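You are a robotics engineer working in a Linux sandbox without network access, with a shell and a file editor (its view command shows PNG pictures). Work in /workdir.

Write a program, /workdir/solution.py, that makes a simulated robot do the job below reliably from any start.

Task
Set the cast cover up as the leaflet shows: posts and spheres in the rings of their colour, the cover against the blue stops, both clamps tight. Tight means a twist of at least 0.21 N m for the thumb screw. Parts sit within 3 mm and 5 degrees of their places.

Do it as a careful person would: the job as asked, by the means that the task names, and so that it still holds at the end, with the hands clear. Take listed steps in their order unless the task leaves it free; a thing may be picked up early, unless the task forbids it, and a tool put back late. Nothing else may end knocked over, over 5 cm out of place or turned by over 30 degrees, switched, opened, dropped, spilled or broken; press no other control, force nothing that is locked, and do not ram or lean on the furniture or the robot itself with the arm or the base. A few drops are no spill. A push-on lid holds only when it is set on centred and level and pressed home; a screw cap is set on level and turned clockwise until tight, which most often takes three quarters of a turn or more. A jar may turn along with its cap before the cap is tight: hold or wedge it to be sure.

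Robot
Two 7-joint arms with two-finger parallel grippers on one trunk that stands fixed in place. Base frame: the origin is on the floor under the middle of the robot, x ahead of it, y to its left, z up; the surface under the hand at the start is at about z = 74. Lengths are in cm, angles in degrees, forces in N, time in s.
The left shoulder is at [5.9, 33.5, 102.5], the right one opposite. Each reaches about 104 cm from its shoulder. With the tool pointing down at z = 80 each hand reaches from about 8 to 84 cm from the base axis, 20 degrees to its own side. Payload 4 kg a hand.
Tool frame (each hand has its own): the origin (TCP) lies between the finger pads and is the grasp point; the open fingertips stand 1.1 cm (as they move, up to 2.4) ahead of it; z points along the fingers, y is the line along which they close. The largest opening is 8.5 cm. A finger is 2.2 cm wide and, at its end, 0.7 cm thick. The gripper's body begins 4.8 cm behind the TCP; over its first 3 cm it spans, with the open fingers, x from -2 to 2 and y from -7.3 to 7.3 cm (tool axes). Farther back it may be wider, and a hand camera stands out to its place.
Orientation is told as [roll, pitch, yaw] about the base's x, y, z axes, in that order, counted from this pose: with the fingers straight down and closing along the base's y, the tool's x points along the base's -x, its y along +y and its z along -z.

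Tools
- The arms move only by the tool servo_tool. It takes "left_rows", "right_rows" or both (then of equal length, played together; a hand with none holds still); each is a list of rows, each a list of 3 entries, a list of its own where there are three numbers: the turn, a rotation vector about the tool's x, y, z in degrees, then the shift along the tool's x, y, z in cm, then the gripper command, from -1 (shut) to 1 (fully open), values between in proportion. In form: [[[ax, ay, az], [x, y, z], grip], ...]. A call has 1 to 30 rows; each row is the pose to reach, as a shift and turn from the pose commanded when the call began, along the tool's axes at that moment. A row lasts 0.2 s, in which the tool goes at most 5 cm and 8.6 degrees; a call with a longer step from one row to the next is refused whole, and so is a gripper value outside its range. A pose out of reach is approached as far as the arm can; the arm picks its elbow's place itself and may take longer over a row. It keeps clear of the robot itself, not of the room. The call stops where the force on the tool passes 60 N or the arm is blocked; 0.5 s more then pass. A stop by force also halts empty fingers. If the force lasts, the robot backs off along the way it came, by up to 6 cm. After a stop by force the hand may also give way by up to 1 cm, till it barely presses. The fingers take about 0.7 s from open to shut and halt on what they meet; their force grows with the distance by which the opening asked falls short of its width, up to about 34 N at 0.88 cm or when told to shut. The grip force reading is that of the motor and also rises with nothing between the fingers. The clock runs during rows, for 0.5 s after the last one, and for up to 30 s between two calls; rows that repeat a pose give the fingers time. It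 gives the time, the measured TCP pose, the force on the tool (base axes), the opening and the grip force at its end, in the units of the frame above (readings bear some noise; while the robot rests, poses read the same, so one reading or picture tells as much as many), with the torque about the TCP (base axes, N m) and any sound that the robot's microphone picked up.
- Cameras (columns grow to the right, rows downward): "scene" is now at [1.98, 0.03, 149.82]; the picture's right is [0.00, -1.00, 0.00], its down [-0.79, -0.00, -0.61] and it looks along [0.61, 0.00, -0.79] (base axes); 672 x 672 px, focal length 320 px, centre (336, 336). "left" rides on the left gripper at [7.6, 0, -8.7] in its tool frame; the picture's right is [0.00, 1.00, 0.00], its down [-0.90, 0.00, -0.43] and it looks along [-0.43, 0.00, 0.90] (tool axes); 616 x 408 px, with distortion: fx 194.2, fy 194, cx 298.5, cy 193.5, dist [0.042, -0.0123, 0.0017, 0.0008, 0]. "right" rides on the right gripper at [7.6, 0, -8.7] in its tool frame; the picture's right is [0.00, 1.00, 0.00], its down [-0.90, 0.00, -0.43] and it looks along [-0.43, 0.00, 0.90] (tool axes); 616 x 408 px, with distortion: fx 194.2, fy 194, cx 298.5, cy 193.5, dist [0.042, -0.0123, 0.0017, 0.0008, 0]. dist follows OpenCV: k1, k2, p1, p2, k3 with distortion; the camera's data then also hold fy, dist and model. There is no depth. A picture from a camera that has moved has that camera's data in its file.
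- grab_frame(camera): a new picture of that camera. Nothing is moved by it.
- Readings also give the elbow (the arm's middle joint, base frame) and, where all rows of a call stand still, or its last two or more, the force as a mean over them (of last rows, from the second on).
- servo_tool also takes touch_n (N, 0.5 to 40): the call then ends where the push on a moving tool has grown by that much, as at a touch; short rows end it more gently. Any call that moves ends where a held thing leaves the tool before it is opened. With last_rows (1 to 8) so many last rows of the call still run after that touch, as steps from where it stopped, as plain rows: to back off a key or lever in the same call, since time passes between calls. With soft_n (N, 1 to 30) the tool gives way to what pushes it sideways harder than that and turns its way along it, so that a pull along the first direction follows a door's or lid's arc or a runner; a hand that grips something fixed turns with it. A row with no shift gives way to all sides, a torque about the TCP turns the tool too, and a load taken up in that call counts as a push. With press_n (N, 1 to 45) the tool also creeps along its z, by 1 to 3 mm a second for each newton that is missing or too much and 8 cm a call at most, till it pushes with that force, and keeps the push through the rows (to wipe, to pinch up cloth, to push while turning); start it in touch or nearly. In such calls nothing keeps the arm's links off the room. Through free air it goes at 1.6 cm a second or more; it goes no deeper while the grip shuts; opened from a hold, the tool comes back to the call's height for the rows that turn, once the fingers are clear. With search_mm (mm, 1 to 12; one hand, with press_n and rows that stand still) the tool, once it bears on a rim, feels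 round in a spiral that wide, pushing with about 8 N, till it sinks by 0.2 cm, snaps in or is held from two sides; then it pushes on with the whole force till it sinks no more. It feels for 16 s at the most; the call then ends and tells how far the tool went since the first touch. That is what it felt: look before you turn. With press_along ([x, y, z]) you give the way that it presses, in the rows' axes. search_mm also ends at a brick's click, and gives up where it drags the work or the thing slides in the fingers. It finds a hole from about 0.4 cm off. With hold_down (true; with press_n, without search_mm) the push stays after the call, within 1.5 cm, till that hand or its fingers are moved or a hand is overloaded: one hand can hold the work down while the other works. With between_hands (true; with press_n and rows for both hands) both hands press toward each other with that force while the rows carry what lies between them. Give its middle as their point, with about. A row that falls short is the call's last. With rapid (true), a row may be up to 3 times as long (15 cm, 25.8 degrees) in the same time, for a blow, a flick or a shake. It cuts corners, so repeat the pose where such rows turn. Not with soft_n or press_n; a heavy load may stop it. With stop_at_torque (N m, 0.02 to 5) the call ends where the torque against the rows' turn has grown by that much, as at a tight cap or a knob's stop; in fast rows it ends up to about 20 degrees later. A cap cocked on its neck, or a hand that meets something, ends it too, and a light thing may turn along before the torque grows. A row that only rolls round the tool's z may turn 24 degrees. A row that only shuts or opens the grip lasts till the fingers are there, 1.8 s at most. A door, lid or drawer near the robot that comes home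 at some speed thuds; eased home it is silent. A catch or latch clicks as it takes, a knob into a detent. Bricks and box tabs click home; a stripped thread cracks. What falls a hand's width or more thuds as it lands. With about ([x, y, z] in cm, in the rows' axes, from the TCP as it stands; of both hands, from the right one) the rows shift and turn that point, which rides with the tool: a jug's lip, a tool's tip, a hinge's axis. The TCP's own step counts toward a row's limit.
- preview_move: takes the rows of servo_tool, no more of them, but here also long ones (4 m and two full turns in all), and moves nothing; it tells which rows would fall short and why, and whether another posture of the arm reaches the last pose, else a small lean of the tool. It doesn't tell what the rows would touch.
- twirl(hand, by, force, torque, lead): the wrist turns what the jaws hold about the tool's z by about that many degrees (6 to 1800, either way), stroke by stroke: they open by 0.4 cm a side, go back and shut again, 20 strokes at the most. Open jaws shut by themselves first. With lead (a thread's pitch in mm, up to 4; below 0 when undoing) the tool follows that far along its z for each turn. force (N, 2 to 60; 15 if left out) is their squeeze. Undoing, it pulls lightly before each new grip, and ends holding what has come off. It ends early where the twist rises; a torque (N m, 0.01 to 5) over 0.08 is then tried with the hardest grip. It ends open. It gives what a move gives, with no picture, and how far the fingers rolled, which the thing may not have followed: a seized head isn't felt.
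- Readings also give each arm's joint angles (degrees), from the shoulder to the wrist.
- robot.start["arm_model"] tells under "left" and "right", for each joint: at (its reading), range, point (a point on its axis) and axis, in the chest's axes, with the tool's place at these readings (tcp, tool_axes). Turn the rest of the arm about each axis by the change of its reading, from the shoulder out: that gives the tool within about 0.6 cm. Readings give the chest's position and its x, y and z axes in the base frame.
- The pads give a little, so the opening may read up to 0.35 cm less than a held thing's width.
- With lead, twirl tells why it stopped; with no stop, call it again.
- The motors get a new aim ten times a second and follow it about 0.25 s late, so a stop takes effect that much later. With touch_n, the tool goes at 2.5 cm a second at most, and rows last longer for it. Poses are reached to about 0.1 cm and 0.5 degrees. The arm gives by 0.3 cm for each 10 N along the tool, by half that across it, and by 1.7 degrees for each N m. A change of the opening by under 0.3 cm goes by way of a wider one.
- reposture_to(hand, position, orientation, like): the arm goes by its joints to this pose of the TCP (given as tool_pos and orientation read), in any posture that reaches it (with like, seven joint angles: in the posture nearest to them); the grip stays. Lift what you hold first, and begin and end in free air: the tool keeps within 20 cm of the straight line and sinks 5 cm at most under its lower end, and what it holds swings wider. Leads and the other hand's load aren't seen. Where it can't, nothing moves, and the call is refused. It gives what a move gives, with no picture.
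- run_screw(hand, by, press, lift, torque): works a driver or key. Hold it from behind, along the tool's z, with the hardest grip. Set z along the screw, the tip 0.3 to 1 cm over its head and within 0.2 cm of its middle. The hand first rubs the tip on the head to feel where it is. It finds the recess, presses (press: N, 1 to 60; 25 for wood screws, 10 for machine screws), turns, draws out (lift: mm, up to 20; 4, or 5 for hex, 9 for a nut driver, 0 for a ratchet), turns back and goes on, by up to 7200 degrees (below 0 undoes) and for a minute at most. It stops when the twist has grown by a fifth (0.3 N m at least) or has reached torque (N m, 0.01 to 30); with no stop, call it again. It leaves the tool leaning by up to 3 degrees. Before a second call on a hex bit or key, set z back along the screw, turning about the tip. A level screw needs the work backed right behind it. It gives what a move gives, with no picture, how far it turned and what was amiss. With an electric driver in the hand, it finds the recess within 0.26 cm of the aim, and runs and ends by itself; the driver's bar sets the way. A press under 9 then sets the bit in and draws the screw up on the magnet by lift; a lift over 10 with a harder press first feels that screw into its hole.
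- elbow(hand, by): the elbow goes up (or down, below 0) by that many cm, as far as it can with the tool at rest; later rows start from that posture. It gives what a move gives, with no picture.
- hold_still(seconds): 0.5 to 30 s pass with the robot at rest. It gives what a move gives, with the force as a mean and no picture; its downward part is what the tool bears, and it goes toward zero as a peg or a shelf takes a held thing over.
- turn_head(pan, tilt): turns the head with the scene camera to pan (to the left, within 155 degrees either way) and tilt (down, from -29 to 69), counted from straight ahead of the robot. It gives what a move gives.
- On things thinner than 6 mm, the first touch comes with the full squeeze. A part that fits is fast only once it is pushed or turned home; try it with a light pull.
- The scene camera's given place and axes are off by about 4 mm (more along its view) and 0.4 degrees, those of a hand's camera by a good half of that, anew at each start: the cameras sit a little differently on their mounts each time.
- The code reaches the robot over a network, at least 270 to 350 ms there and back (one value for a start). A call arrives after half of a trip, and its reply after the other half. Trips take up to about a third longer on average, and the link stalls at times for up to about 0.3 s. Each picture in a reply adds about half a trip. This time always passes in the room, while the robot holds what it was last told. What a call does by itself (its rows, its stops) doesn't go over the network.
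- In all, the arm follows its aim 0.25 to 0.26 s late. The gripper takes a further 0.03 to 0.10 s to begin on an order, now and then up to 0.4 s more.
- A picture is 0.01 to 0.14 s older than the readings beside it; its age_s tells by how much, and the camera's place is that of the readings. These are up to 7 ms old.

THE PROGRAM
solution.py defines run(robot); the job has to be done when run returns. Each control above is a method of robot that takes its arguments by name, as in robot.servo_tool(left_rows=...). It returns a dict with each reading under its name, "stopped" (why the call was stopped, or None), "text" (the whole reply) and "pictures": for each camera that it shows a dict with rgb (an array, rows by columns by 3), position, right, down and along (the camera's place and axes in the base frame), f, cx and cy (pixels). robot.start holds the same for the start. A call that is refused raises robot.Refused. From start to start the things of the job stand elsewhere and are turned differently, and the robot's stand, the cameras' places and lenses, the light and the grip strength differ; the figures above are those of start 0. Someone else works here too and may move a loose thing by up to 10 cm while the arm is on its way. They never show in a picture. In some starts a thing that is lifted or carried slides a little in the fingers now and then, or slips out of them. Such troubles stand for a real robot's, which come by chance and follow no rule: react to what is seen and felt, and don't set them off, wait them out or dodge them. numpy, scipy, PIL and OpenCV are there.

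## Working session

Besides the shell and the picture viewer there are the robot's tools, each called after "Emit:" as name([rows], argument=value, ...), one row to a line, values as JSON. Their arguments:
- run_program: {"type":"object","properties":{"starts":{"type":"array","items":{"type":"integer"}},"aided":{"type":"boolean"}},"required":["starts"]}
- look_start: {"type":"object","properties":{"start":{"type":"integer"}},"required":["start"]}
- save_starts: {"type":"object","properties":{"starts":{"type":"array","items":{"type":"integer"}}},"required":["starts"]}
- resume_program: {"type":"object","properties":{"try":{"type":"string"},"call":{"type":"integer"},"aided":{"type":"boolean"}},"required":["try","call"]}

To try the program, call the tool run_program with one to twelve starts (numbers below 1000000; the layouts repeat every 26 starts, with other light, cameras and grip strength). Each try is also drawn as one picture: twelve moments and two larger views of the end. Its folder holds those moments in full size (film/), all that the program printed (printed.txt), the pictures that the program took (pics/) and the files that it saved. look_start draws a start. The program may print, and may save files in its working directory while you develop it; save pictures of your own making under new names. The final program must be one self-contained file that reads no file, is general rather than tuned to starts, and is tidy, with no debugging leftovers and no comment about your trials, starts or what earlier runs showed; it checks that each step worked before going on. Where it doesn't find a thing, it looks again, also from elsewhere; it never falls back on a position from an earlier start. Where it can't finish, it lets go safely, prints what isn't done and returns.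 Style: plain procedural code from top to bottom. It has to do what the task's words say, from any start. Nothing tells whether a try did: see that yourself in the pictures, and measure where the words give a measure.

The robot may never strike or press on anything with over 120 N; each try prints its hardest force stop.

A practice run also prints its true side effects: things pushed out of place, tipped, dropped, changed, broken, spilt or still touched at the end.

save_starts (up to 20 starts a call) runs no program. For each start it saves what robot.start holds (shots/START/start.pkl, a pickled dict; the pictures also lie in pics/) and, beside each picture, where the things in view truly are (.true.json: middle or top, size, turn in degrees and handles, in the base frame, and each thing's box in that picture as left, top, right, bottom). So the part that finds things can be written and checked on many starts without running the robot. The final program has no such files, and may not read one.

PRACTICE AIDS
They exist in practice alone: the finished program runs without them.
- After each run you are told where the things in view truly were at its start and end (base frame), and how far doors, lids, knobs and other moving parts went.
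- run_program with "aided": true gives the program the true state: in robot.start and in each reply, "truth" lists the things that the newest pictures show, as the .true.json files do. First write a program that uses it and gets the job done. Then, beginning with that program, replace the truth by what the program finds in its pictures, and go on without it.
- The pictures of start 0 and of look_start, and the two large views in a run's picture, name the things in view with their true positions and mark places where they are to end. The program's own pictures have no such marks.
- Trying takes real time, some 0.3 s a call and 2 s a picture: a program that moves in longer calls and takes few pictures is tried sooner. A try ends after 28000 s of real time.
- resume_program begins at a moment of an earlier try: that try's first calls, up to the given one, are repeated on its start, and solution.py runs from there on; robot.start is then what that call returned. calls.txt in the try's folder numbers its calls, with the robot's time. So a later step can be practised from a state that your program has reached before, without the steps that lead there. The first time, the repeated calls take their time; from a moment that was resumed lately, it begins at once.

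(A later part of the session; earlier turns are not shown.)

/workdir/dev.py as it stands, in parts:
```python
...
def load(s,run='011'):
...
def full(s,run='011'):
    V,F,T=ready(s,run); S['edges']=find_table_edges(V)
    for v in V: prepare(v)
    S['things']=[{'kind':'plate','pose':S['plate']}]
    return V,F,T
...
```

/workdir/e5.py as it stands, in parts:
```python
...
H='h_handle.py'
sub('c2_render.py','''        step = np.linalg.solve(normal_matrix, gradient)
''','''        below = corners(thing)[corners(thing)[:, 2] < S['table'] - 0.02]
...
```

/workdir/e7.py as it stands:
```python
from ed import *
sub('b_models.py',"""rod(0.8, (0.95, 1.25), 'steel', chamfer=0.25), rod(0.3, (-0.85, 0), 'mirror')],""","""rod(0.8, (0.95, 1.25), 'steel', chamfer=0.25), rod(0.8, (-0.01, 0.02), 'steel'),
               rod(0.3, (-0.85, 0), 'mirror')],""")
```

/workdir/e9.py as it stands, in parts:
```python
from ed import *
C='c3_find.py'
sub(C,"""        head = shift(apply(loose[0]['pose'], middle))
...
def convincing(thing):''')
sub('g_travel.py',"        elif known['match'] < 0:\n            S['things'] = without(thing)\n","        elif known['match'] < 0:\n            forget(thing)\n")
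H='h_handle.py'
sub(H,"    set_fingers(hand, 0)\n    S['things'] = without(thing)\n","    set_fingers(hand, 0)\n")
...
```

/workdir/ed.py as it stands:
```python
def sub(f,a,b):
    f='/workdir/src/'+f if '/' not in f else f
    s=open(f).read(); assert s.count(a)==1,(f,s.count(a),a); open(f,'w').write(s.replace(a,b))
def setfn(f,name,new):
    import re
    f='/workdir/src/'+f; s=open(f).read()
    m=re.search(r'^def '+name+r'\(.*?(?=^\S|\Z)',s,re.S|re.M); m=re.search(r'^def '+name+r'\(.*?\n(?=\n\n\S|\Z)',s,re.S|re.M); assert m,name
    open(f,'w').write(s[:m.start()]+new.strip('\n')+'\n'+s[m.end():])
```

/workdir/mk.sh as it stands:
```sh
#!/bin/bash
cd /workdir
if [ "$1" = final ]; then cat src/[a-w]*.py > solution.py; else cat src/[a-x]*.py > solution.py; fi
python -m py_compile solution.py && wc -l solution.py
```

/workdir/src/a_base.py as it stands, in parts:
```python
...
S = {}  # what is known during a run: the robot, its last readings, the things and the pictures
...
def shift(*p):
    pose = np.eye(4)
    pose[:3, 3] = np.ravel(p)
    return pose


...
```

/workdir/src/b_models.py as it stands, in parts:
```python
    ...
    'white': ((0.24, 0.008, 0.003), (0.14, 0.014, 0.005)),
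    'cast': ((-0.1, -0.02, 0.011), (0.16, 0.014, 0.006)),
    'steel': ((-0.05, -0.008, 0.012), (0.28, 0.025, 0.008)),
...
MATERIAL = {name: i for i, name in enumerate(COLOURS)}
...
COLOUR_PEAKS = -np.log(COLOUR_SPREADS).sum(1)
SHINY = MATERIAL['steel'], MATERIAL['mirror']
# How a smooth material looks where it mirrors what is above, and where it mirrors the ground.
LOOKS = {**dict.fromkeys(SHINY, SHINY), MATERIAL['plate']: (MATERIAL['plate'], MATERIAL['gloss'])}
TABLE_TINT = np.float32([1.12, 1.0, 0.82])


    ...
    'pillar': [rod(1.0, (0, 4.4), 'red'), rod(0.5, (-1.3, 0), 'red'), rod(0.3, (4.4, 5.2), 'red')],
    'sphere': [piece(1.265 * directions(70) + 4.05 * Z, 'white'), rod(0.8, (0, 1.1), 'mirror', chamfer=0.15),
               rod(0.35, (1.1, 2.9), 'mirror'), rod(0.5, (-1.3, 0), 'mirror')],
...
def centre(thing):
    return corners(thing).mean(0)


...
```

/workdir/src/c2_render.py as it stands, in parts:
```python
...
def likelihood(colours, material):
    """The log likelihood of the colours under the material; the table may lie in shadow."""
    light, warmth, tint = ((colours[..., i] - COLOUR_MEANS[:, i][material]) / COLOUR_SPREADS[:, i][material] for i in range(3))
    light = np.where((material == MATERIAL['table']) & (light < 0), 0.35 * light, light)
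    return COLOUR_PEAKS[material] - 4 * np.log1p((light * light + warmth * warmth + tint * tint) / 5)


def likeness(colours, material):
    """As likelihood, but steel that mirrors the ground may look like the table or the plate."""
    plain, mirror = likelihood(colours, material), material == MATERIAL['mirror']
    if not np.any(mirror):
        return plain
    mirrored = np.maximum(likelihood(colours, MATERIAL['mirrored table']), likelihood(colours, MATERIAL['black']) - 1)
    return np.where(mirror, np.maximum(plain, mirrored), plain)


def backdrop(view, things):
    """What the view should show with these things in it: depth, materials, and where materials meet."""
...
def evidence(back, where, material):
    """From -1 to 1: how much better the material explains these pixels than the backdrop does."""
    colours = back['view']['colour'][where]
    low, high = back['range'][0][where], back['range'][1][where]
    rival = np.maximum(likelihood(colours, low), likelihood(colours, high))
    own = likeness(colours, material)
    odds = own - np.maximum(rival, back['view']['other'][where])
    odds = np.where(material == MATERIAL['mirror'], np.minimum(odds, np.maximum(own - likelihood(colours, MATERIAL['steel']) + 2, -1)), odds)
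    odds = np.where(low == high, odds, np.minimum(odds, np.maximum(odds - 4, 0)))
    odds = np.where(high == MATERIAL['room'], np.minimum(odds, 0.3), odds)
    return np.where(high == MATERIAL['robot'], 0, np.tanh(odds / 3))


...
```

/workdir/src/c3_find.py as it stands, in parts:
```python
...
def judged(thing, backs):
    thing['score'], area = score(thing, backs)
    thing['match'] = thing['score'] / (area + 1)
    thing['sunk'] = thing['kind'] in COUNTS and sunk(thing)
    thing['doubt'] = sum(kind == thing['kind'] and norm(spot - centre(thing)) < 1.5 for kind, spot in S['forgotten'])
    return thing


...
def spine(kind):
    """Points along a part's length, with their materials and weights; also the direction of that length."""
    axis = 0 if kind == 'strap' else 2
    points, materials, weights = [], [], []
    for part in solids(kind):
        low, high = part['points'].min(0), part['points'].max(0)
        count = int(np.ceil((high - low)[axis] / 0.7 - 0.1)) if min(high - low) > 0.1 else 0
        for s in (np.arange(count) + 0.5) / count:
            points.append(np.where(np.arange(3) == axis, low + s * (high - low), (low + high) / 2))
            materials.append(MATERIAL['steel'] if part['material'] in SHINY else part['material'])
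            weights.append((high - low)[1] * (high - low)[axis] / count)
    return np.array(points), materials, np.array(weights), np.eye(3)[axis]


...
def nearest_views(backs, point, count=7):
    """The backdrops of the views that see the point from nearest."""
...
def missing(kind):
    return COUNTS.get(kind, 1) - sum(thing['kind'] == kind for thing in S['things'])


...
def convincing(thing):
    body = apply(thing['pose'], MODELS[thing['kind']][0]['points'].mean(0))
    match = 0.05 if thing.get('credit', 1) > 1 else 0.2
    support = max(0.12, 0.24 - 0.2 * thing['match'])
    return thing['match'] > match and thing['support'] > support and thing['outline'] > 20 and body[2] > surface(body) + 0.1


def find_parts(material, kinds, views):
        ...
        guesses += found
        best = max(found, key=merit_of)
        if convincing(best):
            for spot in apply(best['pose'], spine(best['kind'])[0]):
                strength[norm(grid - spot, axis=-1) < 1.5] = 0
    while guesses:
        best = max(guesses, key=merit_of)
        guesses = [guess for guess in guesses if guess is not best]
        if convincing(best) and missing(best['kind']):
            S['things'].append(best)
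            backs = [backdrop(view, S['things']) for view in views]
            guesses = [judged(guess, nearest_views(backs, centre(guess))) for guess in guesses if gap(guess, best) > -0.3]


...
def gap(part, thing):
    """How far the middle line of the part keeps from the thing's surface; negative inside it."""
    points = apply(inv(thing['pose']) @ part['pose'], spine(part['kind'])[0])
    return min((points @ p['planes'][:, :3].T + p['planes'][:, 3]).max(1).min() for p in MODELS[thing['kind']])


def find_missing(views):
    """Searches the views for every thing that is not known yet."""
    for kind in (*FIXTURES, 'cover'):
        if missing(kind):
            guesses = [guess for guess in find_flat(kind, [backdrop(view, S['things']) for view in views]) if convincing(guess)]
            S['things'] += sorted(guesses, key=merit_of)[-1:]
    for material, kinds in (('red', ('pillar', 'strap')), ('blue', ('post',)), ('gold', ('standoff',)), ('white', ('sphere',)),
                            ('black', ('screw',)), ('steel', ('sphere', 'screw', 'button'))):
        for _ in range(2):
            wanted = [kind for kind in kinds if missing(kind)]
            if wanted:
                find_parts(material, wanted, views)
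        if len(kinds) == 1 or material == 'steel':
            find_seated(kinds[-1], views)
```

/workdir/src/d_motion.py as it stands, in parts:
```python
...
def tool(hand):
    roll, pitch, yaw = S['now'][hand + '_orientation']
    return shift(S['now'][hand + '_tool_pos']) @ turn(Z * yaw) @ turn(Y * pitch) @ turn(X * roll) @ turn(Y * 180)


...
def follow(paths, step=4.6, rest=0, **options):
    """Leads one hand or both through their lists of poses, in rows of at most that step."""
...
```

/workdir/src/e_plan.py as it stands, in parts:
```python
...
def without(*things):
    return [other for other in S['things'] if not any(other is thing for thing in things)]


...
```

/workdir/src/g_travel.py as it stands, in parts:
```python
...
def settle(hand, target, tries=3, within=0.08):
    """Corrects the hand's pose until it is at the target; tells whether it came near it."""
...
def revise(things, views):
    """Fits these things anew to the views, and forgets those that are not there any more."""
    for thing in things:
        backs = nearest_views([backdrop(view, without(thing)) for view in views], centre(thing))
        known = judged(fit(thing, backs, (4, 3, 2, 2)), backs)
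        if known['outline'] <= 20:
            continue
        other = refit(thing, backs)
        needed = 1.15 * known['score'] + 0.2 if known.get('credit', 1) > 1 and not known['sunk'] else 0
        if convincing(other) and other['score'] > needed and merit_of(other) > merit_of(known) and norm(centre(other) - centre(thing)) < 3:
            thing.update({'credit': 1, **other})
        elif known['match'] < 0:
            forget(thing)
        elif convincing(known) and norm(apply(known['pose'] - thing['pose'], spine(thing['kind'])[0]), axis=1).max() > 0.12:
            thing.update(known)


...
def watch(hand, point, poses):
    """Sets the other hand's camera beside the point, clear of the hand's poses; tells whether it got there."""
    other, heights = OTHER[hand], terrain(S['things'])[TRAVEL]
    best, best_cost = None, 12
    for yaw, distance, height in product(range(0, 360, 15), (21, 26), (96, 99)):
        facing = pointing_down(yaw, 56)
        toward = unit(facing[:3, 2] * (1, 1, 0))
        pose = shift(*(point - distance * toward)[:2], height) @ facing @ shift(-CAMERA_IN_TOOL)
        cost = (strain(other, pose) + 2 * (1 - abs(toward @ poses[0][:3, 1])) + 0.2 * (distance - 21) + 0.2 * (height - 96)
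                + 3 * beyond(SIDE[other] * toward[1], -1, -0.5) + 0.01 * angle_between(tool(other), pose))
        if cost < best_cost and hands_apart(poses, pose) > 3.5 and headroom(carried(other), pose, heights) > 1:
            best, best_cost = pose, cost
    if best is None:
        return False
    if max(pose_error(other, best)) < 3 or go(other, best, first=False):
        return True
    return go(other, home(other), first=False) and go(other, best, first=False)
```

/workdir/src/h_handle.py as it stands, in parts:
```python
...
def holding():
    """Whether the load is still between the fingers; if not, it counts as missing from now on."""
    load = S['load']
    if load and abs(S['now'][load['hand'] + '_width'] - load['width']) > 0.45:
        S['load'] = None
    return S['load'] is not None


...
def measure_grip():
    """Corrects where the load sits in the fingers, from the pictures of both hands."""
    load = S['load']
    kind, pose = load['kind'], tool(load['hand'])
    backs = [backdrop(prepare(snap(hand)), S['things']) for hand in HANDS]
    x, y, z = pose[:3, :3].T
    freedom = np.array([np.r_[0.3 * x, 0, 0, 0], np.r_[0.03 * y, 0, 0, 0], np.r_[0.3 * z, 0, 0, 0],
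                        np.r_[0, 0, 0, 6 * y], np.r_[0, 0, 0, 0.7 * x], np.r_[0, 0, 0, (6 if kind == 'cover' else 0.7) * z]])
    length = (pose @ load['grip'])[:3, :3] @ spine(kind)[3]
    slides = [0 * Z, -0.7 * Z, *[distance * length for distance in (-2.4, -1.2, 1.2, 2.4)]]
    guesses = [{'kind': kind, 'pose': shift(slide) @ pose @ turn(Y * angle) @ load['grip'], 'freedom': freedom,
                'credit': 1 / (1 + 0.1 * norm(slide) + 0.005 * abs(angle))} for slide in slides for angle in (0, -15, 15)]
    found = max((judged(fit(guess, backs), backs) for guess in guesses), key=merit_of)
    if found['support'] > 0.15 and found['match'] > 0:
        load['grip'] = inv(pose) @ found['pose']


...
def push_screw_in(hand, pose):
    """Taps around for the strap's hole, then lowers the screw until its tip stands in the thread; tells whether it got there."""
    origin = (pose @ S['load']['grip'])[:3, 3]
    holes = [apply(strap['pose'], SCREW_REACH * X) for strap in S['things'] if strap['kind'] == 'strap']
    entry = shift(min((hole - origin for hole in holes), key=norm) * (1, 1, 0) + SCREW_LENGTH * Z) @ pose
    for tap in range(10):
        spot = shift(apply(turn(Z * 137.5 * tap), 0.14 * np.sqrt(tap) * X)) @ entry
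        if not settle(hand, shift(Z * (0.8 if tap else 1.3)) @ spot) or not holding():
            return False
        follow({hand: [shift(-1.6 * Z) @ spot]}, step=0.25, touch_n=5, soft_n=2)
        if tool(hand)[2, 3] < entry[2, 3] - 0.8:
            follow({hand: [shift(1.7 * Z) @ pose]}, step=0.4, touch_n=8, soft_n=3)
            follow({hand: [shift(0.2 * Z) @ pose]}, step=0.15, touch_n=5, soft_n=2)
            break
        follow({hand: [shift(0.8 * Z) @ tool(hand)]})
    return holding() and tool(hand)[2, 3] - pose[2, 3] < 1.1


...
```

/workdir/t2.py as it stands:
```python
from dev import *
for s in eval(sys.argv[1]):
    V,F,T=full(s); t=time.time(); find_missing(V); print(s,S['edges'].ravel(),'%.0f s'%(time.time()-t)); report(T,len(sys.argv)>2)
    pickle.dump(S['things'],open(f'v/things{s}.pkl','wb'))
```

```bash
cd /workdir; export OMP_NUM_THREADS=1; python - <<'E'
from ed import *
f='c2_render.py' if "np.minimum(odds, 0.3)" in open('src/c2_render.py').read() else 'c1_views.py'
sub(f,"np.minimum(odds, 0.3)","np.minimum(odds + 3, 0.3)")
sub('c3_find.py',"""        if convincing(best) and missing(best['kind']):
""","""        twins = [thing for thing in S['things'] if thing['kind'] == best['kind']]
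        if convincing(best) and missing(best['kind']) and all(gap(best, twin) > -0.3 for twin in twins):
""")
sub('h_handle.py',"""    slides = [0 * Z, -0.7 * Z, *[distance * length for distance in (-2.4, -1.2, 1.2, 2.4)]]
""","""    slides = [0 * Z, -0.7 * Z, *[distance * length for distance in (-2.4, -1.2, 1.2, 2.4) if kind in ('post', 'pillar', 'strap')]]
""")
sub('h_handle.py',"""        if not settle(hand, shift(Z * (0.8 if tap else 1.3)) @ spot) or not holding():""","""        if not settle(hand, shift(Z * (0.8 if tap else 1.8)) @ spot) or not holding():""")
sub('h_handle.py',"""        follow({hand: [shift(0.8 * Z) @ tool(hand)]})
    return holding() and""","""        entry[2, 3] = tool(hand)[2, 3]
        follow({hand: [shift(0.8 * Z) @ tool(hand)]})
    return holding() and""")
sub('g_travel.py',"""    best, best_cost = None, 12
    for yaw, distance, height in product(range(0, 360, 15), (21, 26), (96, 99)):
""","""    lowest = max(96, tool(hand)[2, 3] + 7 * holding())
    best, best_cost = None, 12
    for yaw, distance, rise in product(range(0, 360, 15), (21, 26), (0, 3)):
""")
sub('g_travel.py',"[:2], height) @ facing","[:2], lowest + rise) @ facing")
sub('g_travel.py',"0.2 * (height - 96)","0.2 * rise")
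E
python u6.py | head -3; (python t2.py "[0,1,2,3,5,6]" > v/o1.txt 2>&1 &  python t2.py "[8,11,16,18,22,24]" > v/o2.txt 2>&1; wait); cat v/o1.txt v/o2.txt
```

```text
[('score', 0.88), ('match', 0.1), ('support', 0.17), ('outline', 152.0)]
[('score', 1.79), ('match', 0.27), ('support', 0.2), ('outline', 128.0)]
[('score', -0.47), ('match', -0.03), ('support', 0.29), ('outline', 153.0)]
0 [-20.  -64.5  40.   64.5] 135 s
1 [-20.  -64.5  40.   64.5] 84 s
2 [-20.  -64.5  38.5  64.5] 62 s
3 [-20.  -65.   40.   64.5] 77 s
5 [-20.  -64.5  39.5  64.5] 83 s
  post        [-2.5  45.42  3.2 ] t180 m0.64 s0.50 n52 [-0.3   0.42  0.1 ] 0 BAD
  post        [ 2.77 42.2   3.2 ] t180 m0.70 s0.55 n52 [-0.02  0.29  0.1 ] 0 BAD
6 [-20.  -64.5  39.   64.5] 84 s
  standoff    [ 8.8  46.36  1.91] t180 m0.67 s0.61 n37 [-0.17  0.67  0.01] 0 BAD
  sphere      [  5.28 -30.24   1.51] t73 m0.74 s0.28 n457 [ 0.21 -0.14 -0.39] 63 BAD
8 [-20.  -64.5  42.5  64.5] 118 s
  post        [ 6.63 42.25  3.19] t180 m0.67 s0.60 n66 [0.14 0.28 0.09] 0 BAD
11 [-20.  -65.   39.5  64.5] 88 s
  button      [-7.9   7.88  1.8 ] t6 m0.24 s0.35 n382 [ 0.04 -0.03  0.1 ] 0 BAD
16 [-20.  -65.   39.5  64.5] 81 s
  button      [-5.5  36.76  2.08] t3 m0.60 s0.55 n227 [ 0.03 -0.06 -0.02] 11 BAD
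18 [-20.  -64.5  40.   64.5] 69 s
22 [-20.  -64.5  42.   64.5] 73 s
24 [-20.  -65.   39.   64.5] 79 s
```

```bash
cd /workdir; export OMP_NUM_THREADS=1; cat > u8.py <<'E'
from dev import *
for s in eval(sys.argv[1]):
    V,F,T=full(s); S['things']=pickle.load(open(f'v/things{s}.pkl','rb')); out=[]
    for t in S['things']:
        if t['kind']=='sphere':
            b=nearest_views([backdrop(v,without(t)) for v in V],centre(t)); k=judged(dict(t),b); out.append('%.2f'%k['match'])
    print(s,*out)
E
python u8.py "[0,1,6,8,18,24]"; python - <<'E'
from ed import *
sub('b_models.py',"""    'cast': (""","""    'ball': ((0.24, 0.008, 0.003), (0.14, 0.014, 0.005)),
    'cast': (""")
sub('b_models.py',"""# How a smooth material looks where it mirrors what is above, and where it mirrors the ground.
LOOKS = {**dict.fromkeys(SHINY, SHINY), MATERIAL['plate']: (MATERIAL['plate'], MATERIAL['gloss'])}
""","""# How a smooth material looks where it mirrors what is above, and where it mirrors the ground.
LOOKS = {**dict.fromkeys(SHINY, SHINY), MATERIAL['plate']: (MATERIAL['plate'], MATERIAL['gloss']),
         MATERIAL['ball']: (MATERIAL['ball'], MATERIAL['shade'])}
""")
sub('b_models.py',"4.05 * Z, 'white')","4.05 * Z, 'ball')")
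sub('c3_find.py',"('white', ('sphere',))","('ball', ('sphere',))")
E
python u8.py "[0,1,6,8,18,24]"; python u6.py | head -3
```

```text
0 0.74 0.73 0.63 0.74
1 0.58 0.61 0.52 0.21
6 0.68 0.80 0.58 0.74
8 0.63 0.74 0.43 0.33
18 0.80 0.71 0.62 0.63
24 0.77 0.65 0.65 0.33
0 0.81 0.70 0.38 0.42
1 0.67 0.70 0.58 -0.09
6 0.62 0.78 0.62 0.38
8 0.44 0.77 0.50 -0.10
18 0.86 0.67 0.44 0.38
24 0.79 0.44 0.39 -0.10
[('score', 0.28), ('match', 0.03), ('support', 0.18), ('outline', 152.0)]
[('score', 1.13), ('match', 0.17), ('support', 0.19), ('outline', 128.0)]
[('score', 0.03), ('match', 0.0), ('support', 0.29), ('outline', 153.0)]
```

```bash
cd /workdir; export OMP_NUM_THREADS=1; python - <<'E'
from ed import *
sub('b_models.py',"'ball': ((0.24, 0.008, 0.003), (0.14, 0.014, 0.005))","'ball': ((0.18, 0.022, 0.004), (0.18, 0.028, 0.005))")
sub('b_models.py',""",
         MATERIAL['ball']: (MATERIAL['ball'], MATERIAL['shade'])}""","}")
E
python u8.py "[0,1,6,8,18,24]"; python u6.py | head -3;  (python t2.py "[0,1,2,3,5,6]" > v/o1.txt 2>&1 &  python t2.py "[8,11,16,18,22,24]" > v/o2.txt 2>&1; wait); cat v/o1.txt v/o2.txt
```

```text
0 0.79 0.66 0.44 0.42
1 0.65 0.68 0.57 0.00
6 0.62 0.80 0.62 0.39
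8 0.50 0.77 0.48 0.04
18 0.83 0.60 0.51 0.45
24 0.79 0.51 0.45 0.01
[('score', 0.71), ('match', 0.08), ('support', 0.17), ('outline', 152.0)]
[('score', 1.64), ('match', 0.24), ('support', 0.2), ('outline', 128.0)]
[('score', 0.02), ('match', 0.0), ('support', 0.31), ('outline', 153.0)]
0 [-20.  -64.5  40.   64.5] 88 s
1 [-20.  -64.5  40.   64.5] 71 s
  MISSED datum sphere [ -1.38 -28.44   4.  ] 0
  missing {'sphere': 1}
2 [-20.  -64.5  38.5  64.5] 51 s
3 [-20.  -65.   40.   64.5] 79 s
5 [-20.  -64.5  39.5  64.5] 99 s
  post        [-2.5  45.42  3.2 ] t180 m0.64 s0.50 n52 [-0.3   0.42  0.1 ] 0 BAD
  post        [ 2.77 42.2   3.2 ] t180 m0.70 s0.55 n52 [-0.02  0.29  0.1 ] 0 BAD
  MISSED datum sphere [ -0.1  -29.39   4.  ] 0
  missing {'sphere': 1}
6 [-20.  -64.5  39.   64.5] 88 s
  standoff    [ 8.8  46.36  1.91] t180 m0.67 s0.61 n37 [-0.17  0.67  0.01] 0 BAD
8 [-20.  -64.5  42.5  64.5] 74 s
  post        [ 6.63 42.25  3.19] t180 m0.67 s0.60 n66 [0.14 0.28 0.09] 0 BAD
11 [-20.  -65.   39.5  64.5] 82 s
  button      [-7.9   7.88  1.8 ] t6 m0.24 s0.35 n382 [ 0.04 -0.03  0.1 ] 0 BAD
  MISSED datum sphere [ -1.44 -28.49   4.  ] 0
  missing {'sphere': 1}
16 [-20.  -65.   39.5  64.5] 70 s
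  button      [-5.5  36.76  2.08] t3 m0.60 s0.55 n227 [ 0.03 -0.06 -0.02] 11 BAD
18 [-20.  -64.5  40.   64.5] 73 s
22 [-20.  -64.5  42.   64.5] 78 s
24 [-20.  -65.   39.   64.5] 79 s
```

```bash
cd /workdir; export OMP_NUM_THREADS=1; python - <<'E'
from ed import *
sub('b_models.py',"'ball': ((0.18, 0.022, 0.004), (0.18, 0.028, 0.005))","'ball': ((0.24, 0.008, 0.003), (0.14, 0.014, 0.005))")
sub('b_models.py',"""TABLE_TINT""","""# Materials that take on the colour of what is near: their plain look, and their other looks with a handicap.
CHANGING = {'mirror': ('steel', {'mirrored table': 0, 'black': 1}), 'ball': ('white', {'shade': 1})}
PLAIN = {MATERIAL[name]: MATERIAL[plain] for name, (plain, _) in CHANGING.items()}
TABLE_TINT""")
f='c2_render.py' if "def likeness" in open('src/c2_render.py').read() else 'c1_views.py'
setfn(f,'likeness','''
def likeness(colours, material):
    """As likelihood, but under the best of the looks that the material may take on."""
    best = likelihood(colours, material)
    for name, (_, looks) in CHANGING.items():
        chosen = material == MATERIAL[name]
        for look, handicap in looks.items() if np.any(chosen) else ():
            best = np.where(chosen, np.maximum(best, likelihood(colours, MATERIAL[look]) - handicap), best)
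    return best
''')
sub('c3_find.py',"MATERIAL['steel'] if part['material'] in SHINY else part['material']","PLAIN.get(part['material'], part['material'])")
sub('c3_find.py',"('ball', ('sphere',))","('white', ('sphere',))")
sub('b_models.py',"""SHINY = MATERIAL['steel'], MATERIAL['mirror']
""","")
sub('b_models.py',"""LOOKS = {**dict.fromkeys(SHINY, SHINY), MATERIAL['plate']: (MATERIAL['plate'], MATERIAL['gloss'])}""",
"""LOOKS = {MATERIAL[name]: (MATERIAL[up], MATERIAL[down])
         for name, up, down in (('steel', 'steel', 'mirror'), ('mirror', 'steel', 'mirror'), ('plate', 'plate', 'gloss'))}""")
E
grep -n SHINY src/*; python u8.py "[0,1,6,8,18,24]"; python u6.py | head -3;  (python t2.py "[0,1,2,3,5,6]" > v/o1.txt 2>&1 &  python t2.py "[8,11,16,18,22,24]" > v/o2.txt 2>&1; wait); cat v/o1.txt v/o2.txt
```

```text
0 0.80 0.68 0.47 0.48
1 0.66 0.69 0.58
6 0.63 0.80 0.62 0.46
8 0.77 0.49 0.51 0.12
18 0.85 0.64 0.49 0.47
24 0.80 0.51 0.49 0.12
[('score', 0.87), ('match', 0.1), ('support', 0.17), ('outline', 152.0)]
[('score', 1.78), ('match', 0.27), ('support', 0.2), ('outline', 128.0)]
[('score', -0.03), ('match', -0.0), ('support', 0.3), ('outline', 152.0)]
0 [-20.  -64.5  40.   64.5] 67 s
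  sphere      [ 0.38 30.7   1.07] t84 m0.46 s0.18 n136 
  button      [  3.61 -30.55   1.11] t180 m0.69 s0.30 n263 
  MISSED rest button [ 2.73 31.75  1.  ] 0
  MISSED datum sphere [  5.03 -30.85   1.4 ] 73
1 [-20.  -64.5  40.   64.5] 58 s
2 [-20.  -64.5  38.5  64.5] 51 s
3 [-20.  -65.   40.   64.5] 76 s
5 [-20.  -64.5  39.5  64.5] 86 s
  post        [-2.5  45.42  3.2 ] t180 m0.64 s0.50 n52 [-0.3   0.42  0.1 ] 0 BAD
  post        [ 2.77 42.2   3.2 ] t180 m0.70 s0.55 n52 [-0.02  0.29  0.1 ] 0 BAD
  MISSED datum sphere [ -0.1  -29.39   4.  ] 0
  missing {'sphere': 1}
6 [-20.  -64.5  39.   64.5] 85 s
  standoff    [ 8.8  46.36  1.91] t180 m0.67 s0.61 n37 [-0.17  0.67  0.01] 0 BAD
  sphere      [  5.29 -30.86   1.02] t83 m0.43 s0.20 n431 [ 0.22 -0.75 -0.88] 63 BAD
8 [-20.  -64.5  42.5  64.5] 65 s
  post        [ 6.63 42.25  3.19] t180 m0.67 s0.60 n66 [0.14 0.28 0.09] 0 BAD
11 [-20.  -65.   39.5  64.5] 69 s
  button      [-7.9   7.88  1.8 ] t6 m0.24 s0.35 n382 [ 0.04 -0.03  0.1 ] 0 BAD
16 [-20.  -65.   39.5  64.5] 71 s
  button      [-5.5  36.76  2.08] t3 m0.60 s0.55 n227 [ 0.03 -0.06 -0.02] 11 BAD
18 [-20.  -64.5  40.   64.5] 71 s
22 [-20.  -64.5  42.   64.5] 70 s
24 [-20.  -65.   39.   64.5] 70 s
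  sphere      [ 26.41 -29.47   1.  ] t84 m0.56 s0.15 n251 
  MISSED datum sphere [ -1.4  -28.48   4.  ] 0
```

```bash
cd /workdir; export OMP_NUM_THREADS=1; python - <<'E'
from ed import *
sub('b_models.py',"    'ball': ((0.24, 0.008, 0.003), (0.14, 0.014, 0.005)),\n","")
sub('b_models.py',"4.05 * Z, 'ball')","4.05 * Z, 'white')")
sub('b_models.py',"""# Materials that take on the colour of what is near: their plain look, and their other looks with a handicap.
CHANGING = {'mirror': ('steel', {'mirrored table': 0, 'black': 1}), 'ball': ('white', {'shade': 1})}
PLAIN = {MATERIAL[name]: MATERIAL[plain] for name, (plain, _) in CHANGING.items()}
""","")
f='c2_render.py' if "def likeness" in open('src/c2_render.py').read() else 'c1_views.py'
setfn(f,'likeness','''
def likeness(colours, material):
    """As likelihood, but steel that mirrors the ground may look like the table or the plate."""
    plain, mirror = likelihood(colours, material), material == MATERIAL['mirror']
    if not np.any(mirror):
        return plain
    mirrored = np.maximum(likelihood(colours, MATERIAL['mirrored table']), likelihood(colours, MATERIAL['black']) - 1)
    return np.where(mirror, np.maximum(plain, mirrored), plain)
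''')
sub('c3_find.py',"PLAIN.get(part['material'], part['material'])","MATERIAL['steel'] if part['material'] == MATERIAL['mirror'] else part['material']")
sub('g_travel.py',"elif known['match'] < 0:","elif known['match'] < min(0, 0.15 - known['support']):")
E
diff -r old/src_016 src | grep -v '^[<>] *$' | head -70; (python t2.py "[0,1,5]" > v/o1.txt 2>&1 &  python t2.py "[11,24,6]" > v/o2.txt 2>&1; wait); cat v/o1.txt v/o2.txt; ./mk.sh
```

```text
diff -r old/src_016/b_models.py src/b_models.py
12a13
>     'gloss': ((-1.42, 0.07, 0.006), (0.28, 0.042, 0.007)),
28c29,31
< SHINY = MATERIAL['steel'], MATERIAL['mirror']
---
> # How a smooth material looks where it mirrors what is above, and where it mirrors the ground.
> LOOKS = {MATERIAL[name]: (MATERIAL[up], MATERIAL[down])
>          for name, up, down in (('steel', 'steel', 'mirror'), ('mirror', 'steel', 'mirror'), ('plate', 'plate', 'gloss'))}
diff -r old/src_016/c2_render.py src/c2_render.py
27c27
<             if part['material'] in SHINY:
---
>             if part['material'] in LOOKS:
29c29
<                 layers.append((window, distance, np.where(upward, *SHINY)))
---
>                 layers.append((window, distance, np.where(upward, *LOOKS[part['material']])))
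107c107
<     odds = np.where(high == MATERIAL['room'], np.minimum(odds, 0.3), odds)
---
>     odds = np.where(high == MATERIAL['room'], np.minimum(odds + 3, 0.3), odds)
diff -r old/src_016/c3_find.py src/c3_find.py
91c91
<             materials.append(MATERIAL['steel'] if part['material'] in SHINY else part['material'])
---
>             materials.append(MATERIAL['steel'] if part['material'] == MATERIAL['mirror'] else part['material'])
259c259,260
<         if convincing(best) and missing(best['kind']):
---
>         twins = [thing for thing in S['things'] if thing['kind'] == best['kind']]
>         if convincing(best) and missing(best['kind']) and all(gap(best, twin) > -0.3 for twin in twins):
diff -r old/src_016/e_plan.py src/e_plan.py
124c124,125
<             costs = 2.5 * spare + 4 * (1 - share) ** 2 + 0.6 * x ** 2 + 0.3 * (z + 1.2) ** 2 + 0.1 * abs(frame[0, 3] - 2) * (kind == 'strap')
---
>             costs = 2.5 * spare + 4 * (1 - share) ** 2 + 0.6 * x ** 2 + 0.3 * (z + 1.2) ** 2 + 3 * beyond(z, -np.inf, -0.55)
>             costs += 0.1 * abs(frame[0, 3] - 2) * (kind == 'strap')
diff -r old/src_016/g_travel.py src/g_travel.py
163c163
<         elif known['match'] < 0:
---
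>         elif known['match'] < min(0, 0.15 - known['support']):
195a196
>     lowest = max(96, tool(hand)[2, 3] + 7 * holding())
197c198
<     for yaw, distance, height in product(range(0, 360, 15), (21, 26), (96, 99)):
---
>     for yaw, distance, rise in product(range(0, 360, 15), (21, 26), (0, 3)):
200,201c201,202
<         pose = shift(*(point - distance * toward)[:2], height) @ facing @ shift(-CAMERA_IN_TOOL)
<         cost = (strain(other, pose) + 2 * (1 - abs(toward @ poses[0][:3, 1])) + 0.2 * (distance - 21) + 0.2 * (height - 96)
---
>         pose = shift(*(point - distance * toward)[:2], lowest + rise) @ facing @ shift(-CAMERA_IN_TOOL)
>         cost = (strain(other, pose) + 2 * (1 - abs(toward @ poses[0][:3, 1])) + 0.2 * (distance - 21) + 0.2 * rise
205c206,210
<     return best is not None and (max(pose_error(other, best)) < 3 or go(other, best, first=False))
---
>     if best is None:
>         return False
>     if max(pose_error(other, best)) < 3 or go(other, best, first=False):
>         return True
>     return go(other, home(other), first=False) and go(other, best, first=False)
diff -r old/src_016/h_handle.py src/h_handle.py
88,89c88,89
< def measure_grip(hands):
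<     """Corrects where the load sits in the fingers, from the pictures of these hands."""
---
> def measure_grip():
>     """Corrects where the load sits in the fingers, from the pictures of both hands."""
0 [-20.  -64.5  40.   64.5] 80 s
1 [-20.  -64.5  40.   64.5] 59 s
5 [-20.  -64.5  39.5  64.5] 70 s
  post        [-2.5  45.42  3.2 ] t180 m0.64 s0.50 n52 [-0.3   0.42  0.1 ] 0 BAD
  post        [ 2.77 42.2   3.2 ] t180 m0.70 s0.55 n52 [-0.02  0.29  0.1 ] 0 BAD
11 [-20.  -65.   39.5  64.5] 71 s
  button      [-7.9   7.88  1.8 ] t6 m0.24 s0.35 n382 [ 0.04 -0.03  0.1 ] 0 BAD
24 [-20.  -65.   39.   64.5] 71 s
6 [-20.  -64.5  39.   64.5] 77 s
  standoff    [ 8.8  46.36  1.91] t180 m0.67 s0.61 n37 [-0.17  0.67  0.01] 0 BAD
  sphere      [  5.28 -30.24   1.51] t73 m0.74 s0.28 n457 [ 0.21 -0.14 -0.39] 63 BAD
2021 solution.py
```

Emit:
run_program(starts=[29,56,83,113,140,167,195,223], aided=true)

```text
start 29: the program ran to its end; ended at 1802 s after 758 calls; force stops 0; side effects: none; picture: runs/019_start29/film.png
truly, at the start (base frame, cm): standoff middle [36.7, -13.6, 75.9], turned -40.0 degrees; rest button middle [35.1, 14.7, 75.0], turned -174.0 degrees; standoff middle [38.8, 5.0, 75.9], turned -176.0 degrees; rest button middle [44.4, 9.5, 75.0], turned 81.0 degrees; standoff middle [67.2, 3.9, 75.0], turned -92.0 degrees; rest button middle [33.6, -6.7, 75.0], turned -26.0 degrees; stop post middle [42.5, 35.2, 77.1], turned 119.0 degrees; stop post middle [57.6, 21.5, 75.3], turned 100.0 degrees; stop post middle [50.8, 14.9, 77.8], turned -90.0 degrees; datum sphere middle [35.8, -43.4, 77.3], turned 9.0 degrees; datum sphere middle [42.7, -55.5, 77.3], turned -17.0 degrees; datum sphere middle [50.6, -37.5, 78.0], turned -90.0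 degrees; datum sphere middle [56.4, -48.8, 77.3], turned 98.0 degrees; cast gearbox cover middle [66.1, 18.8, 75.7], turned -93.0 degrees; heel pillar middle [36.7, 0.3, 75.0], turned -78.0 degrees; clamp strap middle [59.2, -17.0, 76.2], turned -158.0 degrees
truly, at the end (base frame, cm): stop post middle [48.0, -1.0, 77.5], turned 55.0 degrees; stop post middle [60.0, -5.0, 77.5], turned 17.0 degrees; stop post middle [60.0, -13.0, 77.5], turned 0.0 degrees; datum sphere middle [44.0, 3.0, 77.6], turned 35.0 degrees; datum sphere middle [60.0, -21.0, 77.6], turned -84.0 degrees; datum sphere middle [44.0, -21.0, 77.6], turned -71.0 degrees; datum sphere middle [60.0, 3.0, 77.6], turned 91.0 degrees; cast gearbox cover middle [52.9, -8.7, 81.0], turned -90.0 degrees; heel pillar middle [52.0, 3.0, 77.6], turned -36.0 degrees; clamp strap middle [52.0, -0.7, 80.6], turned 90.0 degrees; heel pillar middle [52.0, -21.0, 77.6], turned -146.0 degrees; clamp strap middle [52.0, -17.3, 80.6], turned -90.0 degrees; thumb screw middle [52.0, -1.0, 79.0], turned 130.0 degrees; thumb screw middle [52.0, -17.0, 79.0], turned 134.0 degrees; standoff holder middle [45.6, 20.1, 75.0], turned -90.0 degrees; sphere holder middle [48.0, -37.5, 75.0], turned -90.0 degrees
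Done.

start 56: the program ran to its end; ended at 1473 s after 586 calls; force stops 0; side effects: none; picture: runs/019_start56/film.png
truly, at the start (base frame, cm): standoff middle [37.2, 34.1, 75.9], turned 103.0 degrees; rest button middle [35.4, 15.5, 75.0], turned -90.0 degrees; standoff middle [35.9, 4.3, 75.9], turned 36.0 degrees; rest button middle [40.4, 30.0, 75.0], turned 156.0 degrees; standoff middle [70.4, -14.9, 75.9], turned 69.0 degrees; rest button middle [36.2, 8.8, 75.0], turned -172.0 degrees; stop post middle [48.5, 32.3, 77.1], turned 53.0 degrees; stop post middle [60.7, 11.8, 77.1], turned -154.0 degrees; stop post middle [41.9, 7.1, 77.1], turned 166.0 degrees; datum sphere middle [38.1, -36.0, 77.3], turned -102.0 degrees; datum sphere middle [39.8, -50.5, 77.3], turned -106.0 degrees; datum sphere middle [48.0, -29.6, 77.3], turned 8.0 degrees; datum sphere middle [50.7, -43.7, 78.0], turned -91.0 degrees; cast gearbox cover middle [65.6, 22.2, 75.7], turned 92.0 degrees; heel pillar middle [40.3, -25.4, 77.3], turned -161.0 degrees; clamp strap middle [46.5, -19.4, 76.2], turned -117.0 degrees
truly, at the end (base frame, cm): stop post middle [48.0, -1.0, 77.4], turned -13.0 degrees; stop post middle [60.0, -5.0, 77.5], turned 157.0 degrees; stop post middle [60.0, -13.0, 77.5], turned -78.0 degrees; datum sphere middle [44.0, 3.0, 77.6], turned -101.0 degrees; datum sphere middle [44.0, -21.0, 77.6], turned -91.0 degrees; datum sphere middle [60.0, 3.0, 77.6], turned -48.0 degrees; datum sphere middle [60.0, -21.0, 77.6], turned -77.0 degrees; cast gearbox cover middle [52.9, -8.8, 81.0], turned -90.0 degrees; heel pillar middle [52.0, -21.0, 77.6], turned -176.0 degrees; clamp strap middle [52.0, -0.7, 80.6], turned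 90.0 degrees; heel pillar middle [52.0, 3.0, 77.6], turned 71.0 degrees; clamp strap middle [52.0, -17.3, 80.6], turned -90.0 degrees; thumb screw middle [52.0, -17.0, 79.0], turned 100.0 degrees; thumb screw middle [52.0, -1.0, 79.0], turned 164.0 degrees; standoff holder middle [46.0, 19.5, 75.0], turned -90.0 degrees; sphere holder middle [48.2, -38.4, 75.0], turned -91.0 degrees
Done.

start 83: the program ran to its end; ended at 1573 s after 689 calls; force stops 0; side effects: none; picture: runs/019_start83/film.png
truly, at the start (base frame, cm): standoff middle [56.0, 19.6, 75.9], turned 161.0 degrees; rest button middle [58.0, 23.8, 74.8], turned -82.0 degrees; standoff middle [60.3, 15.2, 75.9], turned -63.0 degrees; rest button middle [34.8, 50.3, 75.0], turned 157.0 degrees; standoff middle [24.8, 21.9, 75.9], turned -100.0 degrees; rest button middle [47.0, 28.4, 74.8], turned 115.0 degrees; stop post middle [39.8, 56.0, 77.1], turned -77.0 degrees; stop post middle [44.8, 52.9, 77.1], turned -88.0 degrees; stop post middle [47.1, 31.9, 75.0], turned 65.0 degrees; datum sphere middle [29.5, -8.7, 77.3], turned -40.0 degrees; datum sphere middle [26.9, -16.8, 77.3], turned 110.0 degrees; datum sphere middle [41.9, -18.4, 78.0], turned -88.0 degrees; datum sphere middle [42.1, -23.6, 78.0], turned -88.0 degrees; cast gearbox cover middle [57.8, 41.6, 75.7], turned -97.0 degrees; heel pillar middle [30.0, 13.9, 77.3], turned 18.0 degrees; clamp strap middle [26.3, 1.6, 74.6], turned 92.0 degrees
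truly, at the end (base frame, cm): standoff middle [42.0, 7.0, 76.2], turned 92.0 degrees; rest button middle [46.0, 15.0, 78.2], turned -33.0 degrees; standoff middle [46.0, 15.0, 76.2], turned -99.0 degrees; rest button middle [38.0, 15.0, 78.2], turned -12.0 degrees; standoff middle [38.0, 15.0, 76.2], turned -175.0 degrees; rest button middle [47.4, 11.2, 76.6], turned 169.0 degrees; stop post middle [39.8, 56.0, 77.1], turned -77.0 degrees; stop post middle [44.8, 52.9, 77.1], turned -88.0 degrees; stop post middle [59.8, 27.0, 75.0], turned -90.0 degrees; datum sphere middle [29.5, -8.7, 77.3], turned -40.0 degrees; datum sphere middle [26.9, -16.8, 77.3], turned 110.0 degrees; datum sphere middle [41.9, -18.4, 78.0], turned -88.0 degrees; datum sphere middle [42.1, -23.6, 78.0], turned -88.0 degrees; cast gearbox cover middle [57.8, 41.6, 75.7], turned -97.0 degrees; heel pillar middle [30.0, 13.9, 77.3], turned 18.0 degrees; clamp strap middle [26.3, 1.6, 74.6], turned 92.0 degrees
Not done: the leaflet's steps from the button on.

start 113: the program ran to its end; ended at 1858 s after 741 calls; force stops 0; side effects: none; picture: runs/019_start113/film.png
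truly, at the start (base frame, cm): standoff middle [26.7, 41.0, 75.9], turned -16.0 degrees; rest button middle [25.5, 26.7, 75.0], turned -41.0 degrees; standoff middle [59.2, 12.6, 75.9], turned -176.0 degrees; rest button middle [23.1, 41.6, 75.0], turned -178.0 degrees; standoff middle [31.6, 48.2, 75.9], turned 169.0 degrees; rest button middle [26.2, 6.6, 75.0], turned 175.0 degrees; stop post middle [44.7, 46.5, 77.1], turned 126.0 degrees; stop post middle [41.7, 33.9, 77.8], turned -92.0 degrees; stop post middle [54.7, 19.1, 77.1], turned -14.0 degrees; datum sphere middle [26.5, -23.8, 77.3], turned 83.0 degrees; datum sphere middle [36.6, -32.6, 77.3], turned 107.0 degrees; datum sphere middle [39.0, -19.3, 78.0], turned -88.0 degrees; datum sphere middle [46.1, -39.3, 77.3], turned 97.0 degrees; cast gearbox cover middle [57.1, 41.4, 75.7], turned -14.0 degrees; heel pillar middle [27.8, -0.8, 77.3], turned 32.0 degrees; clamp strap middle [59.7, 1.4, 74.6], turned 122.0 degrees
truly, at the end (base frame, cm): standoff middle [38.0, 10.0, 76.2], turned 1.0 degrees; stop post middle [38.0, 14.0, 77.4], turned 28.0 degrees; stop post middle [50.0, 10.0, 77.5], turned 132.0 degrees; stop post middle [50.0, 2.0, 77.5], turned -39.0 degrees; datum sphere middle [34.0, 18.0, 77.6], turned -143.0 degrees; datum sphere middle [34.0, -6.0, 77.6], turned 111.0 degrees; datum sphere middle [50.0, 18.0, 77.6], turned -125.0 degrees; datum sphere middle [50.0, -6.0, 77.6], turned 110.0 degrees; cast gearbox cover middle [42.9, 6.2, 81.0], turned -90.0 degrees; heel pillar middle [42.0, -6.0, 77.6], turned -27.0 degrees; clamp strap middle [42.0, -2.4, 80.6], turned -91.0 degrees; heel pillar middle [42.0, 18.0, 77.6], turned 10.0 degrees; clamp strap middle [42.0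, 14.3, 80.6], turned 89.0 degrees; thumb screw middle [42.0, 14.0, 79.0], turned 159.0 degrees; thumb screw middle [42.0, -2.0, 79.0], turned 159.0 degrees; clamp holder middle [53.0, -22.5, 75.8], turned -90.0 degrees
Done.

start 140: the program ran to its end; ended at 1467 s after 687 calls; force stops 0; side effects: none; picture: runs/019_start140/film.png
truly, at the start (base frame, cm): standoff middle [41.2, 10.9, 75.9], turned -59.0 degrees; rest button middle [47.4, 33.7, 75.0], turned -44.0 degrees; standoff middle [68.1, 32.8, 75.9], turned 40.0 degrees; rest button middle [44.6, 4.9, 75.0], turned -49.0 degrees; standoff middle [45.0, -11.5, 75.9], turned 146.0 degrees; rest button middle [37.8, 17.2, 75.0], turned -174.0 degrees; stop post middle [53.5, 30.1, 77.1], turned -62.0 degrees; stop post middle [57.9, 30.9, 75.0], turned 175.0 degrees; stop post middle [62.3, 10.9, 75.0], turned -167.0 degrees; datum sphere middle [50.7, -38.1, 78.0], turned -90.0 degrees; datum sphere middle [50.3, -50.0, 77.3], turned -65.0 degrees; datum sphere middle [55.9, -38.1, 78.0], turned -90.0 degrees; datum sphere middle [56.0, -50.6, 77.3], turned -58.0 degrees; cast gearbox cover middle [71.0, 16.6, 75.7], turned 88.0 degrees; heel pillar middle [52.0, -24.7, 77.3], turned -46.0 degrees; clamp strap middle [60.6, -15.4, 76.2], turned 30.0 degrees
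truly, at the end (base frame, cm): standoff middle [53.0, -5.0, 76.2], turned 155.0 degrees; rest button middle [53.0, -5.0, 78.2], turned -133.0 degrees; standoff middle [61.0, -5.0, 76.2], turned 89.0 degrees; rest button middle [61.0, -5.0, 78.2], turned -80.0 degrees; standoff middle [57.0, -13.0, 76.2], turned 44.0 degrees; rest button middle [37.8, 17.2, 75.0], turned -174.0 degrees; stop post middle [53.5, 30.1, 77.1], turned -62.0 degrees; stop post middle [57.9, 30.9, 75.0], turned 175.0 degrees; stop post middle [62.3, 10.9, 75.0], turned -167.0 degrees; datum sphere middle [50.7, -38.1, 78.0], turned -90.0 degrees; datum sphere middle [50.3, -50.0, 77.3], turned -65.0 degrees; datum sphere middle [55.9, -38.1, 78.0], turned -90.0 degrees; datum sphere middle [56.0, -50.6, 77.3], turned -58.0 degrees; cast gearbox cover middle [66.5, 32.4, 75.7], turned 180.0 degrees; heel pillar middle [52.0, -24.7, 77.3], turned -46.0 degrees; clamp strap middle [75.1, -12.4, 74.6], turned 0.0 degrees
Not done: the leaflet's steps from the button on.

start 167: the program ran to its end; ended at 1578 s after 653 calls; force stops 0; side effects: none; picture: runs/019_start167/film.png
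truly, at the start (base frame, cm): standoff middle [44.7, 7.5, 75.0], turned 180.0 degrees; rest button middle [34.1, -1.1, 75.7], turned -22.0 degrees; standoff middle [28.0, 6.6, 75.0], turned 71.0 degrees; rest button middle [32.5, 32.8, 75.0], turned -103.0 degrees; standoff middle [27.9, 1.6, 75.9], turned -93.0 degrees; rest button middle [45.9, 30.1, 75.0], turned 111.0 degrees; stop post middle [39.4, 35.5, 77.1], turned -109.0 degrees; stop post middle [43.0, 17.3, 77.8], turned -91.0 degrees; stop post middle [42.9, 12.1, 77.8], turned -91.0 degrees; datum sphere middle [30.3, -23.2, 77.3], turned 75.0 degrees; datum sphere middle [28.1, -40.0, 77.3], turned -55.0 degrees; datum sphere middle [40.6, -37.5, 78.0], turned -90.0 degrees; datum sphere middle [40.6, -42.7, 78.0], turned -90.0 degrees; cast gearbox cover middle [56.1, 21.7, 75.7], turned -97.0 degrees; heel pillar middle [55.0, -19.8, 77.3], turned 146.0 degrees; clamp strap middle [47.2, -21.5, 76.2], turned 173.0 degrees
truly, at the end (base frame, cm): standoff middle [38.0, -5.0, 76.2], turned 147.0 degrees; stop post middle [38.0, -1.0, 77.4], turned 127.0 degrees; stop post middle [50.0, -5.0, 77.4], turned -94.0 degrees; stop post middle [50.0, -13.0, 77.4], turned -44.0 degrees; datum sphere middle [34.0, -21.0, 77.6], turned 54.0 degrees; datum sphere middle [34.0, 3.0, 77.6], turned 163.0 degrees; datum sphere middle [50.0, 3.0, 77.6], turned -125.0 degrees; datum sphere middle [50.0, -21.0, 77.6], turned -86.0 degrees; cast gearbox cover middle [42.8, -8.9, 81.0], turned -90.0 degrees; heel pillar middle [42.0, 3.0, 77.6], turned 146.0 degrees; clamp strap middle [42.0, -0.7, 80.6], turned 90.0 degrees; heel pillar middle [42.0, -21.0, 77.6], turned -78.0 degrees; clamp strap middle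 [42.0, -17.3, 80.6], turned -89.0 degrees; thumb screw middle [42.0, -1.0, 79.0], turned -40.0 degrees; thumb screw middle [42.0, -17.0, 79.0], turned 130.0 degrees; clamp holder middle [53.0, -37.5, 75.8], turned -90.0 degrees
Done.

start 195: the program ran to its end; ended at 1626 s after 667 calls; force stops 0; side effects: none; picture: runs/019_start195/film.png
truly, at the start (base frame, cm): standoff middle [51.5, 43.6, 75.9], turned 11.0 degrees; rest button middle [35.3, 21.7, 76.1], turned 127.0 degrees; standoff middle [46.9, 44.8, 75.9], turned -159.0 degrees; rest button middle [39.6, 42.8, 75.0], turned -117.0 degrees; standoff middle [38.1, 20.1, 75.0], turned 1.0 degrees; rest button middle [31.1, 11.9, 75.0], turned -55.0 degrees; stop post middle [47.5, 35.6, 77.8], turned -87.0 degrees; stop post middle [42.0, 16.8, 77.1], turned -177.0 degrees; stop post middle [51.1, 17.3, 77.1], turned -140.0 degrees; datum sphere middle [32.2, -15.2, 77.3], turned 5.0 degrees; datum sphere middle [38.9, -38.0, 77.3], turned 160.0 degrees; datum sphere middle [52.7, -18.9, 77.3], turned 14.0 degrees; datum sphere middle [45.6, -32.7, 78.0], turned -90.0 degrees; cast gearbox cover middle [60.2, 27.8, 75.7], turned -89.0 degrees; heel pillar middle [48.9, -47.4, 77.3], turned 0.0 degrees; clamp strap middle [54.0, -4.3, 76.2], turned 175.0 degrees
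truly, at the end (base frame, cm): standoff middle [43.0, 5.0, 76.2], turned 125.0 degrees; stop post middle [55.0, 5.0, 77.4], turned -117.0 degrees; stop post middle [43.0, 9.0, 77.4], turned 139.0 degrees; stop post middle [55.0, -3.0, 77.4], turned -179.0 degrees; datum sphere middle [39.0, 13.0, 77.6], turned 134.0 degrees; datum sphere middle [39.0, -11.0, 77.6], turned -145.0 degrees; datum sphere middle [55.0, 13.0, 77.6], turned -48.0 degrees; datum sphere middle [55.0, -11.0, 77.6], turned -96.0 degrees; cast gearbox cover middle [47.8, 1.2, 81.0], turned -90.0 degrees; heel pillar middle [47.0, 13.0, 77.6], turned -45.0 degrees; clamp strap middle [47.0, -7.3, 80.6], turned -90.0 degrees; heel pillar middle [47.0, -11.0, 77.6], turned 13.0 degrees; clamp strap middle [46.9, 9.3, 80.6], turned 89.0 degrees; thumb screw middle [47.0, -7.0, 79.0], turned 118.0 degrees; thumb screw middle [47.0, 9.0, 79.0], turned -152.0 degrees; standoff holder middle [42.5, 30.2, 75.0], turned -87.0 degrees
Done.

start 223: the program ran to its end; ended at 1746 s after 891 calls; force stops 0; side effects: none; picture: runs/019_start223/film.png
truly, at the start (base frame, cm): standoff middle [41.6, 28.6, 76.5], turned -102.0 degrees; rest button middle [59.6, 44.4, 75.0], turned 34.0 degrees; standoff middle [40.6, 4.3, 75.0], turned 93.0 degrees; rest button middle [51.2, 44.2, 75.0], turned -6.0 degrees; standoff middle [44.7, 9.8, 75.9], turned 48.0 degrees; rest button middle [71.6, 18.7, 75.0], turned 84.0 degrees; stop post middle [43.1, 48.3, 77.1], turned -102.0 degrees; stop post middle [63.9, 35.1, 77.1], turned -33.0 degrees; stop post middle [73.6, 22.8, 77.1], turned 95.0 degrees; datum sphere middle [42.6, -23.2, 77.3], turned -118.0 degrees; datum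 sphere middle [41.8, -29.9, 77.3], turned -30.0 degrees; datum sphere middle [55.6, -22.5, 78.0], turned -90.0 degrees; datum sphere middle [46.4, -37.3, 77.3], turned -114.0 degrees; cast gearbox cover middle [76.2, 38.5, 75.7], turned -113.0 degrees; heel pillar middle [41.7, -9.7, 77.3], turned 84.0 degrees; clamp strap middle [55.0, 2.1, 76.2], turned -7.0 degrees
truly, at the end (base frame, cm): stop post middle [53.0, 14.0, 77.5], turned -158.0 degrees; stop post middle [65.1, 10.0, 77.5], turned -23.0 degrees; stop post middle [65.1, 2.0, 77.5], turned 71.0 degrees; datum sphere middle [42.6, -23.2, 77.3], turned -118.0 degrees; datum sphere middle [41.8, -29.9, 77.3], turned -30.0 degrees; datum sphere middle [55.6, -22.5, 78.0], turned -90.0 degrees; datum sphere middle [46.4, -37.3, 77.3], turned -114.0 degrees; cast gearbox cover middle [57.9, 6.2, 81.0], turned -90.0 degrees; heel pillar middle [57.0, -6.0, 77.6], turned 101.0 degrees; clamp strap middle [51.8, -44.6, 74.6], turned 0.0 degrees; heel pillar middle [90.8, -22.4, 77.3], turned -75.0 degrees; clamp strap middle [61.9, -37.9, 74.6], turned 0.0 degrees; thumb screw middle [81.5, -27.1, 75.0], turned 117.0 degrees; thumb screw middle [71.7, -36.7, 75.0], turned 7.0 degrees; standoff holder middle [49.3, 32.4, 75.0], turned -74.0 degrees; sphere holder middle [53.0, -22.5, 75.0], turned -90.0 degrees
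Not done: the leaflet's steps from the pillar on.
```

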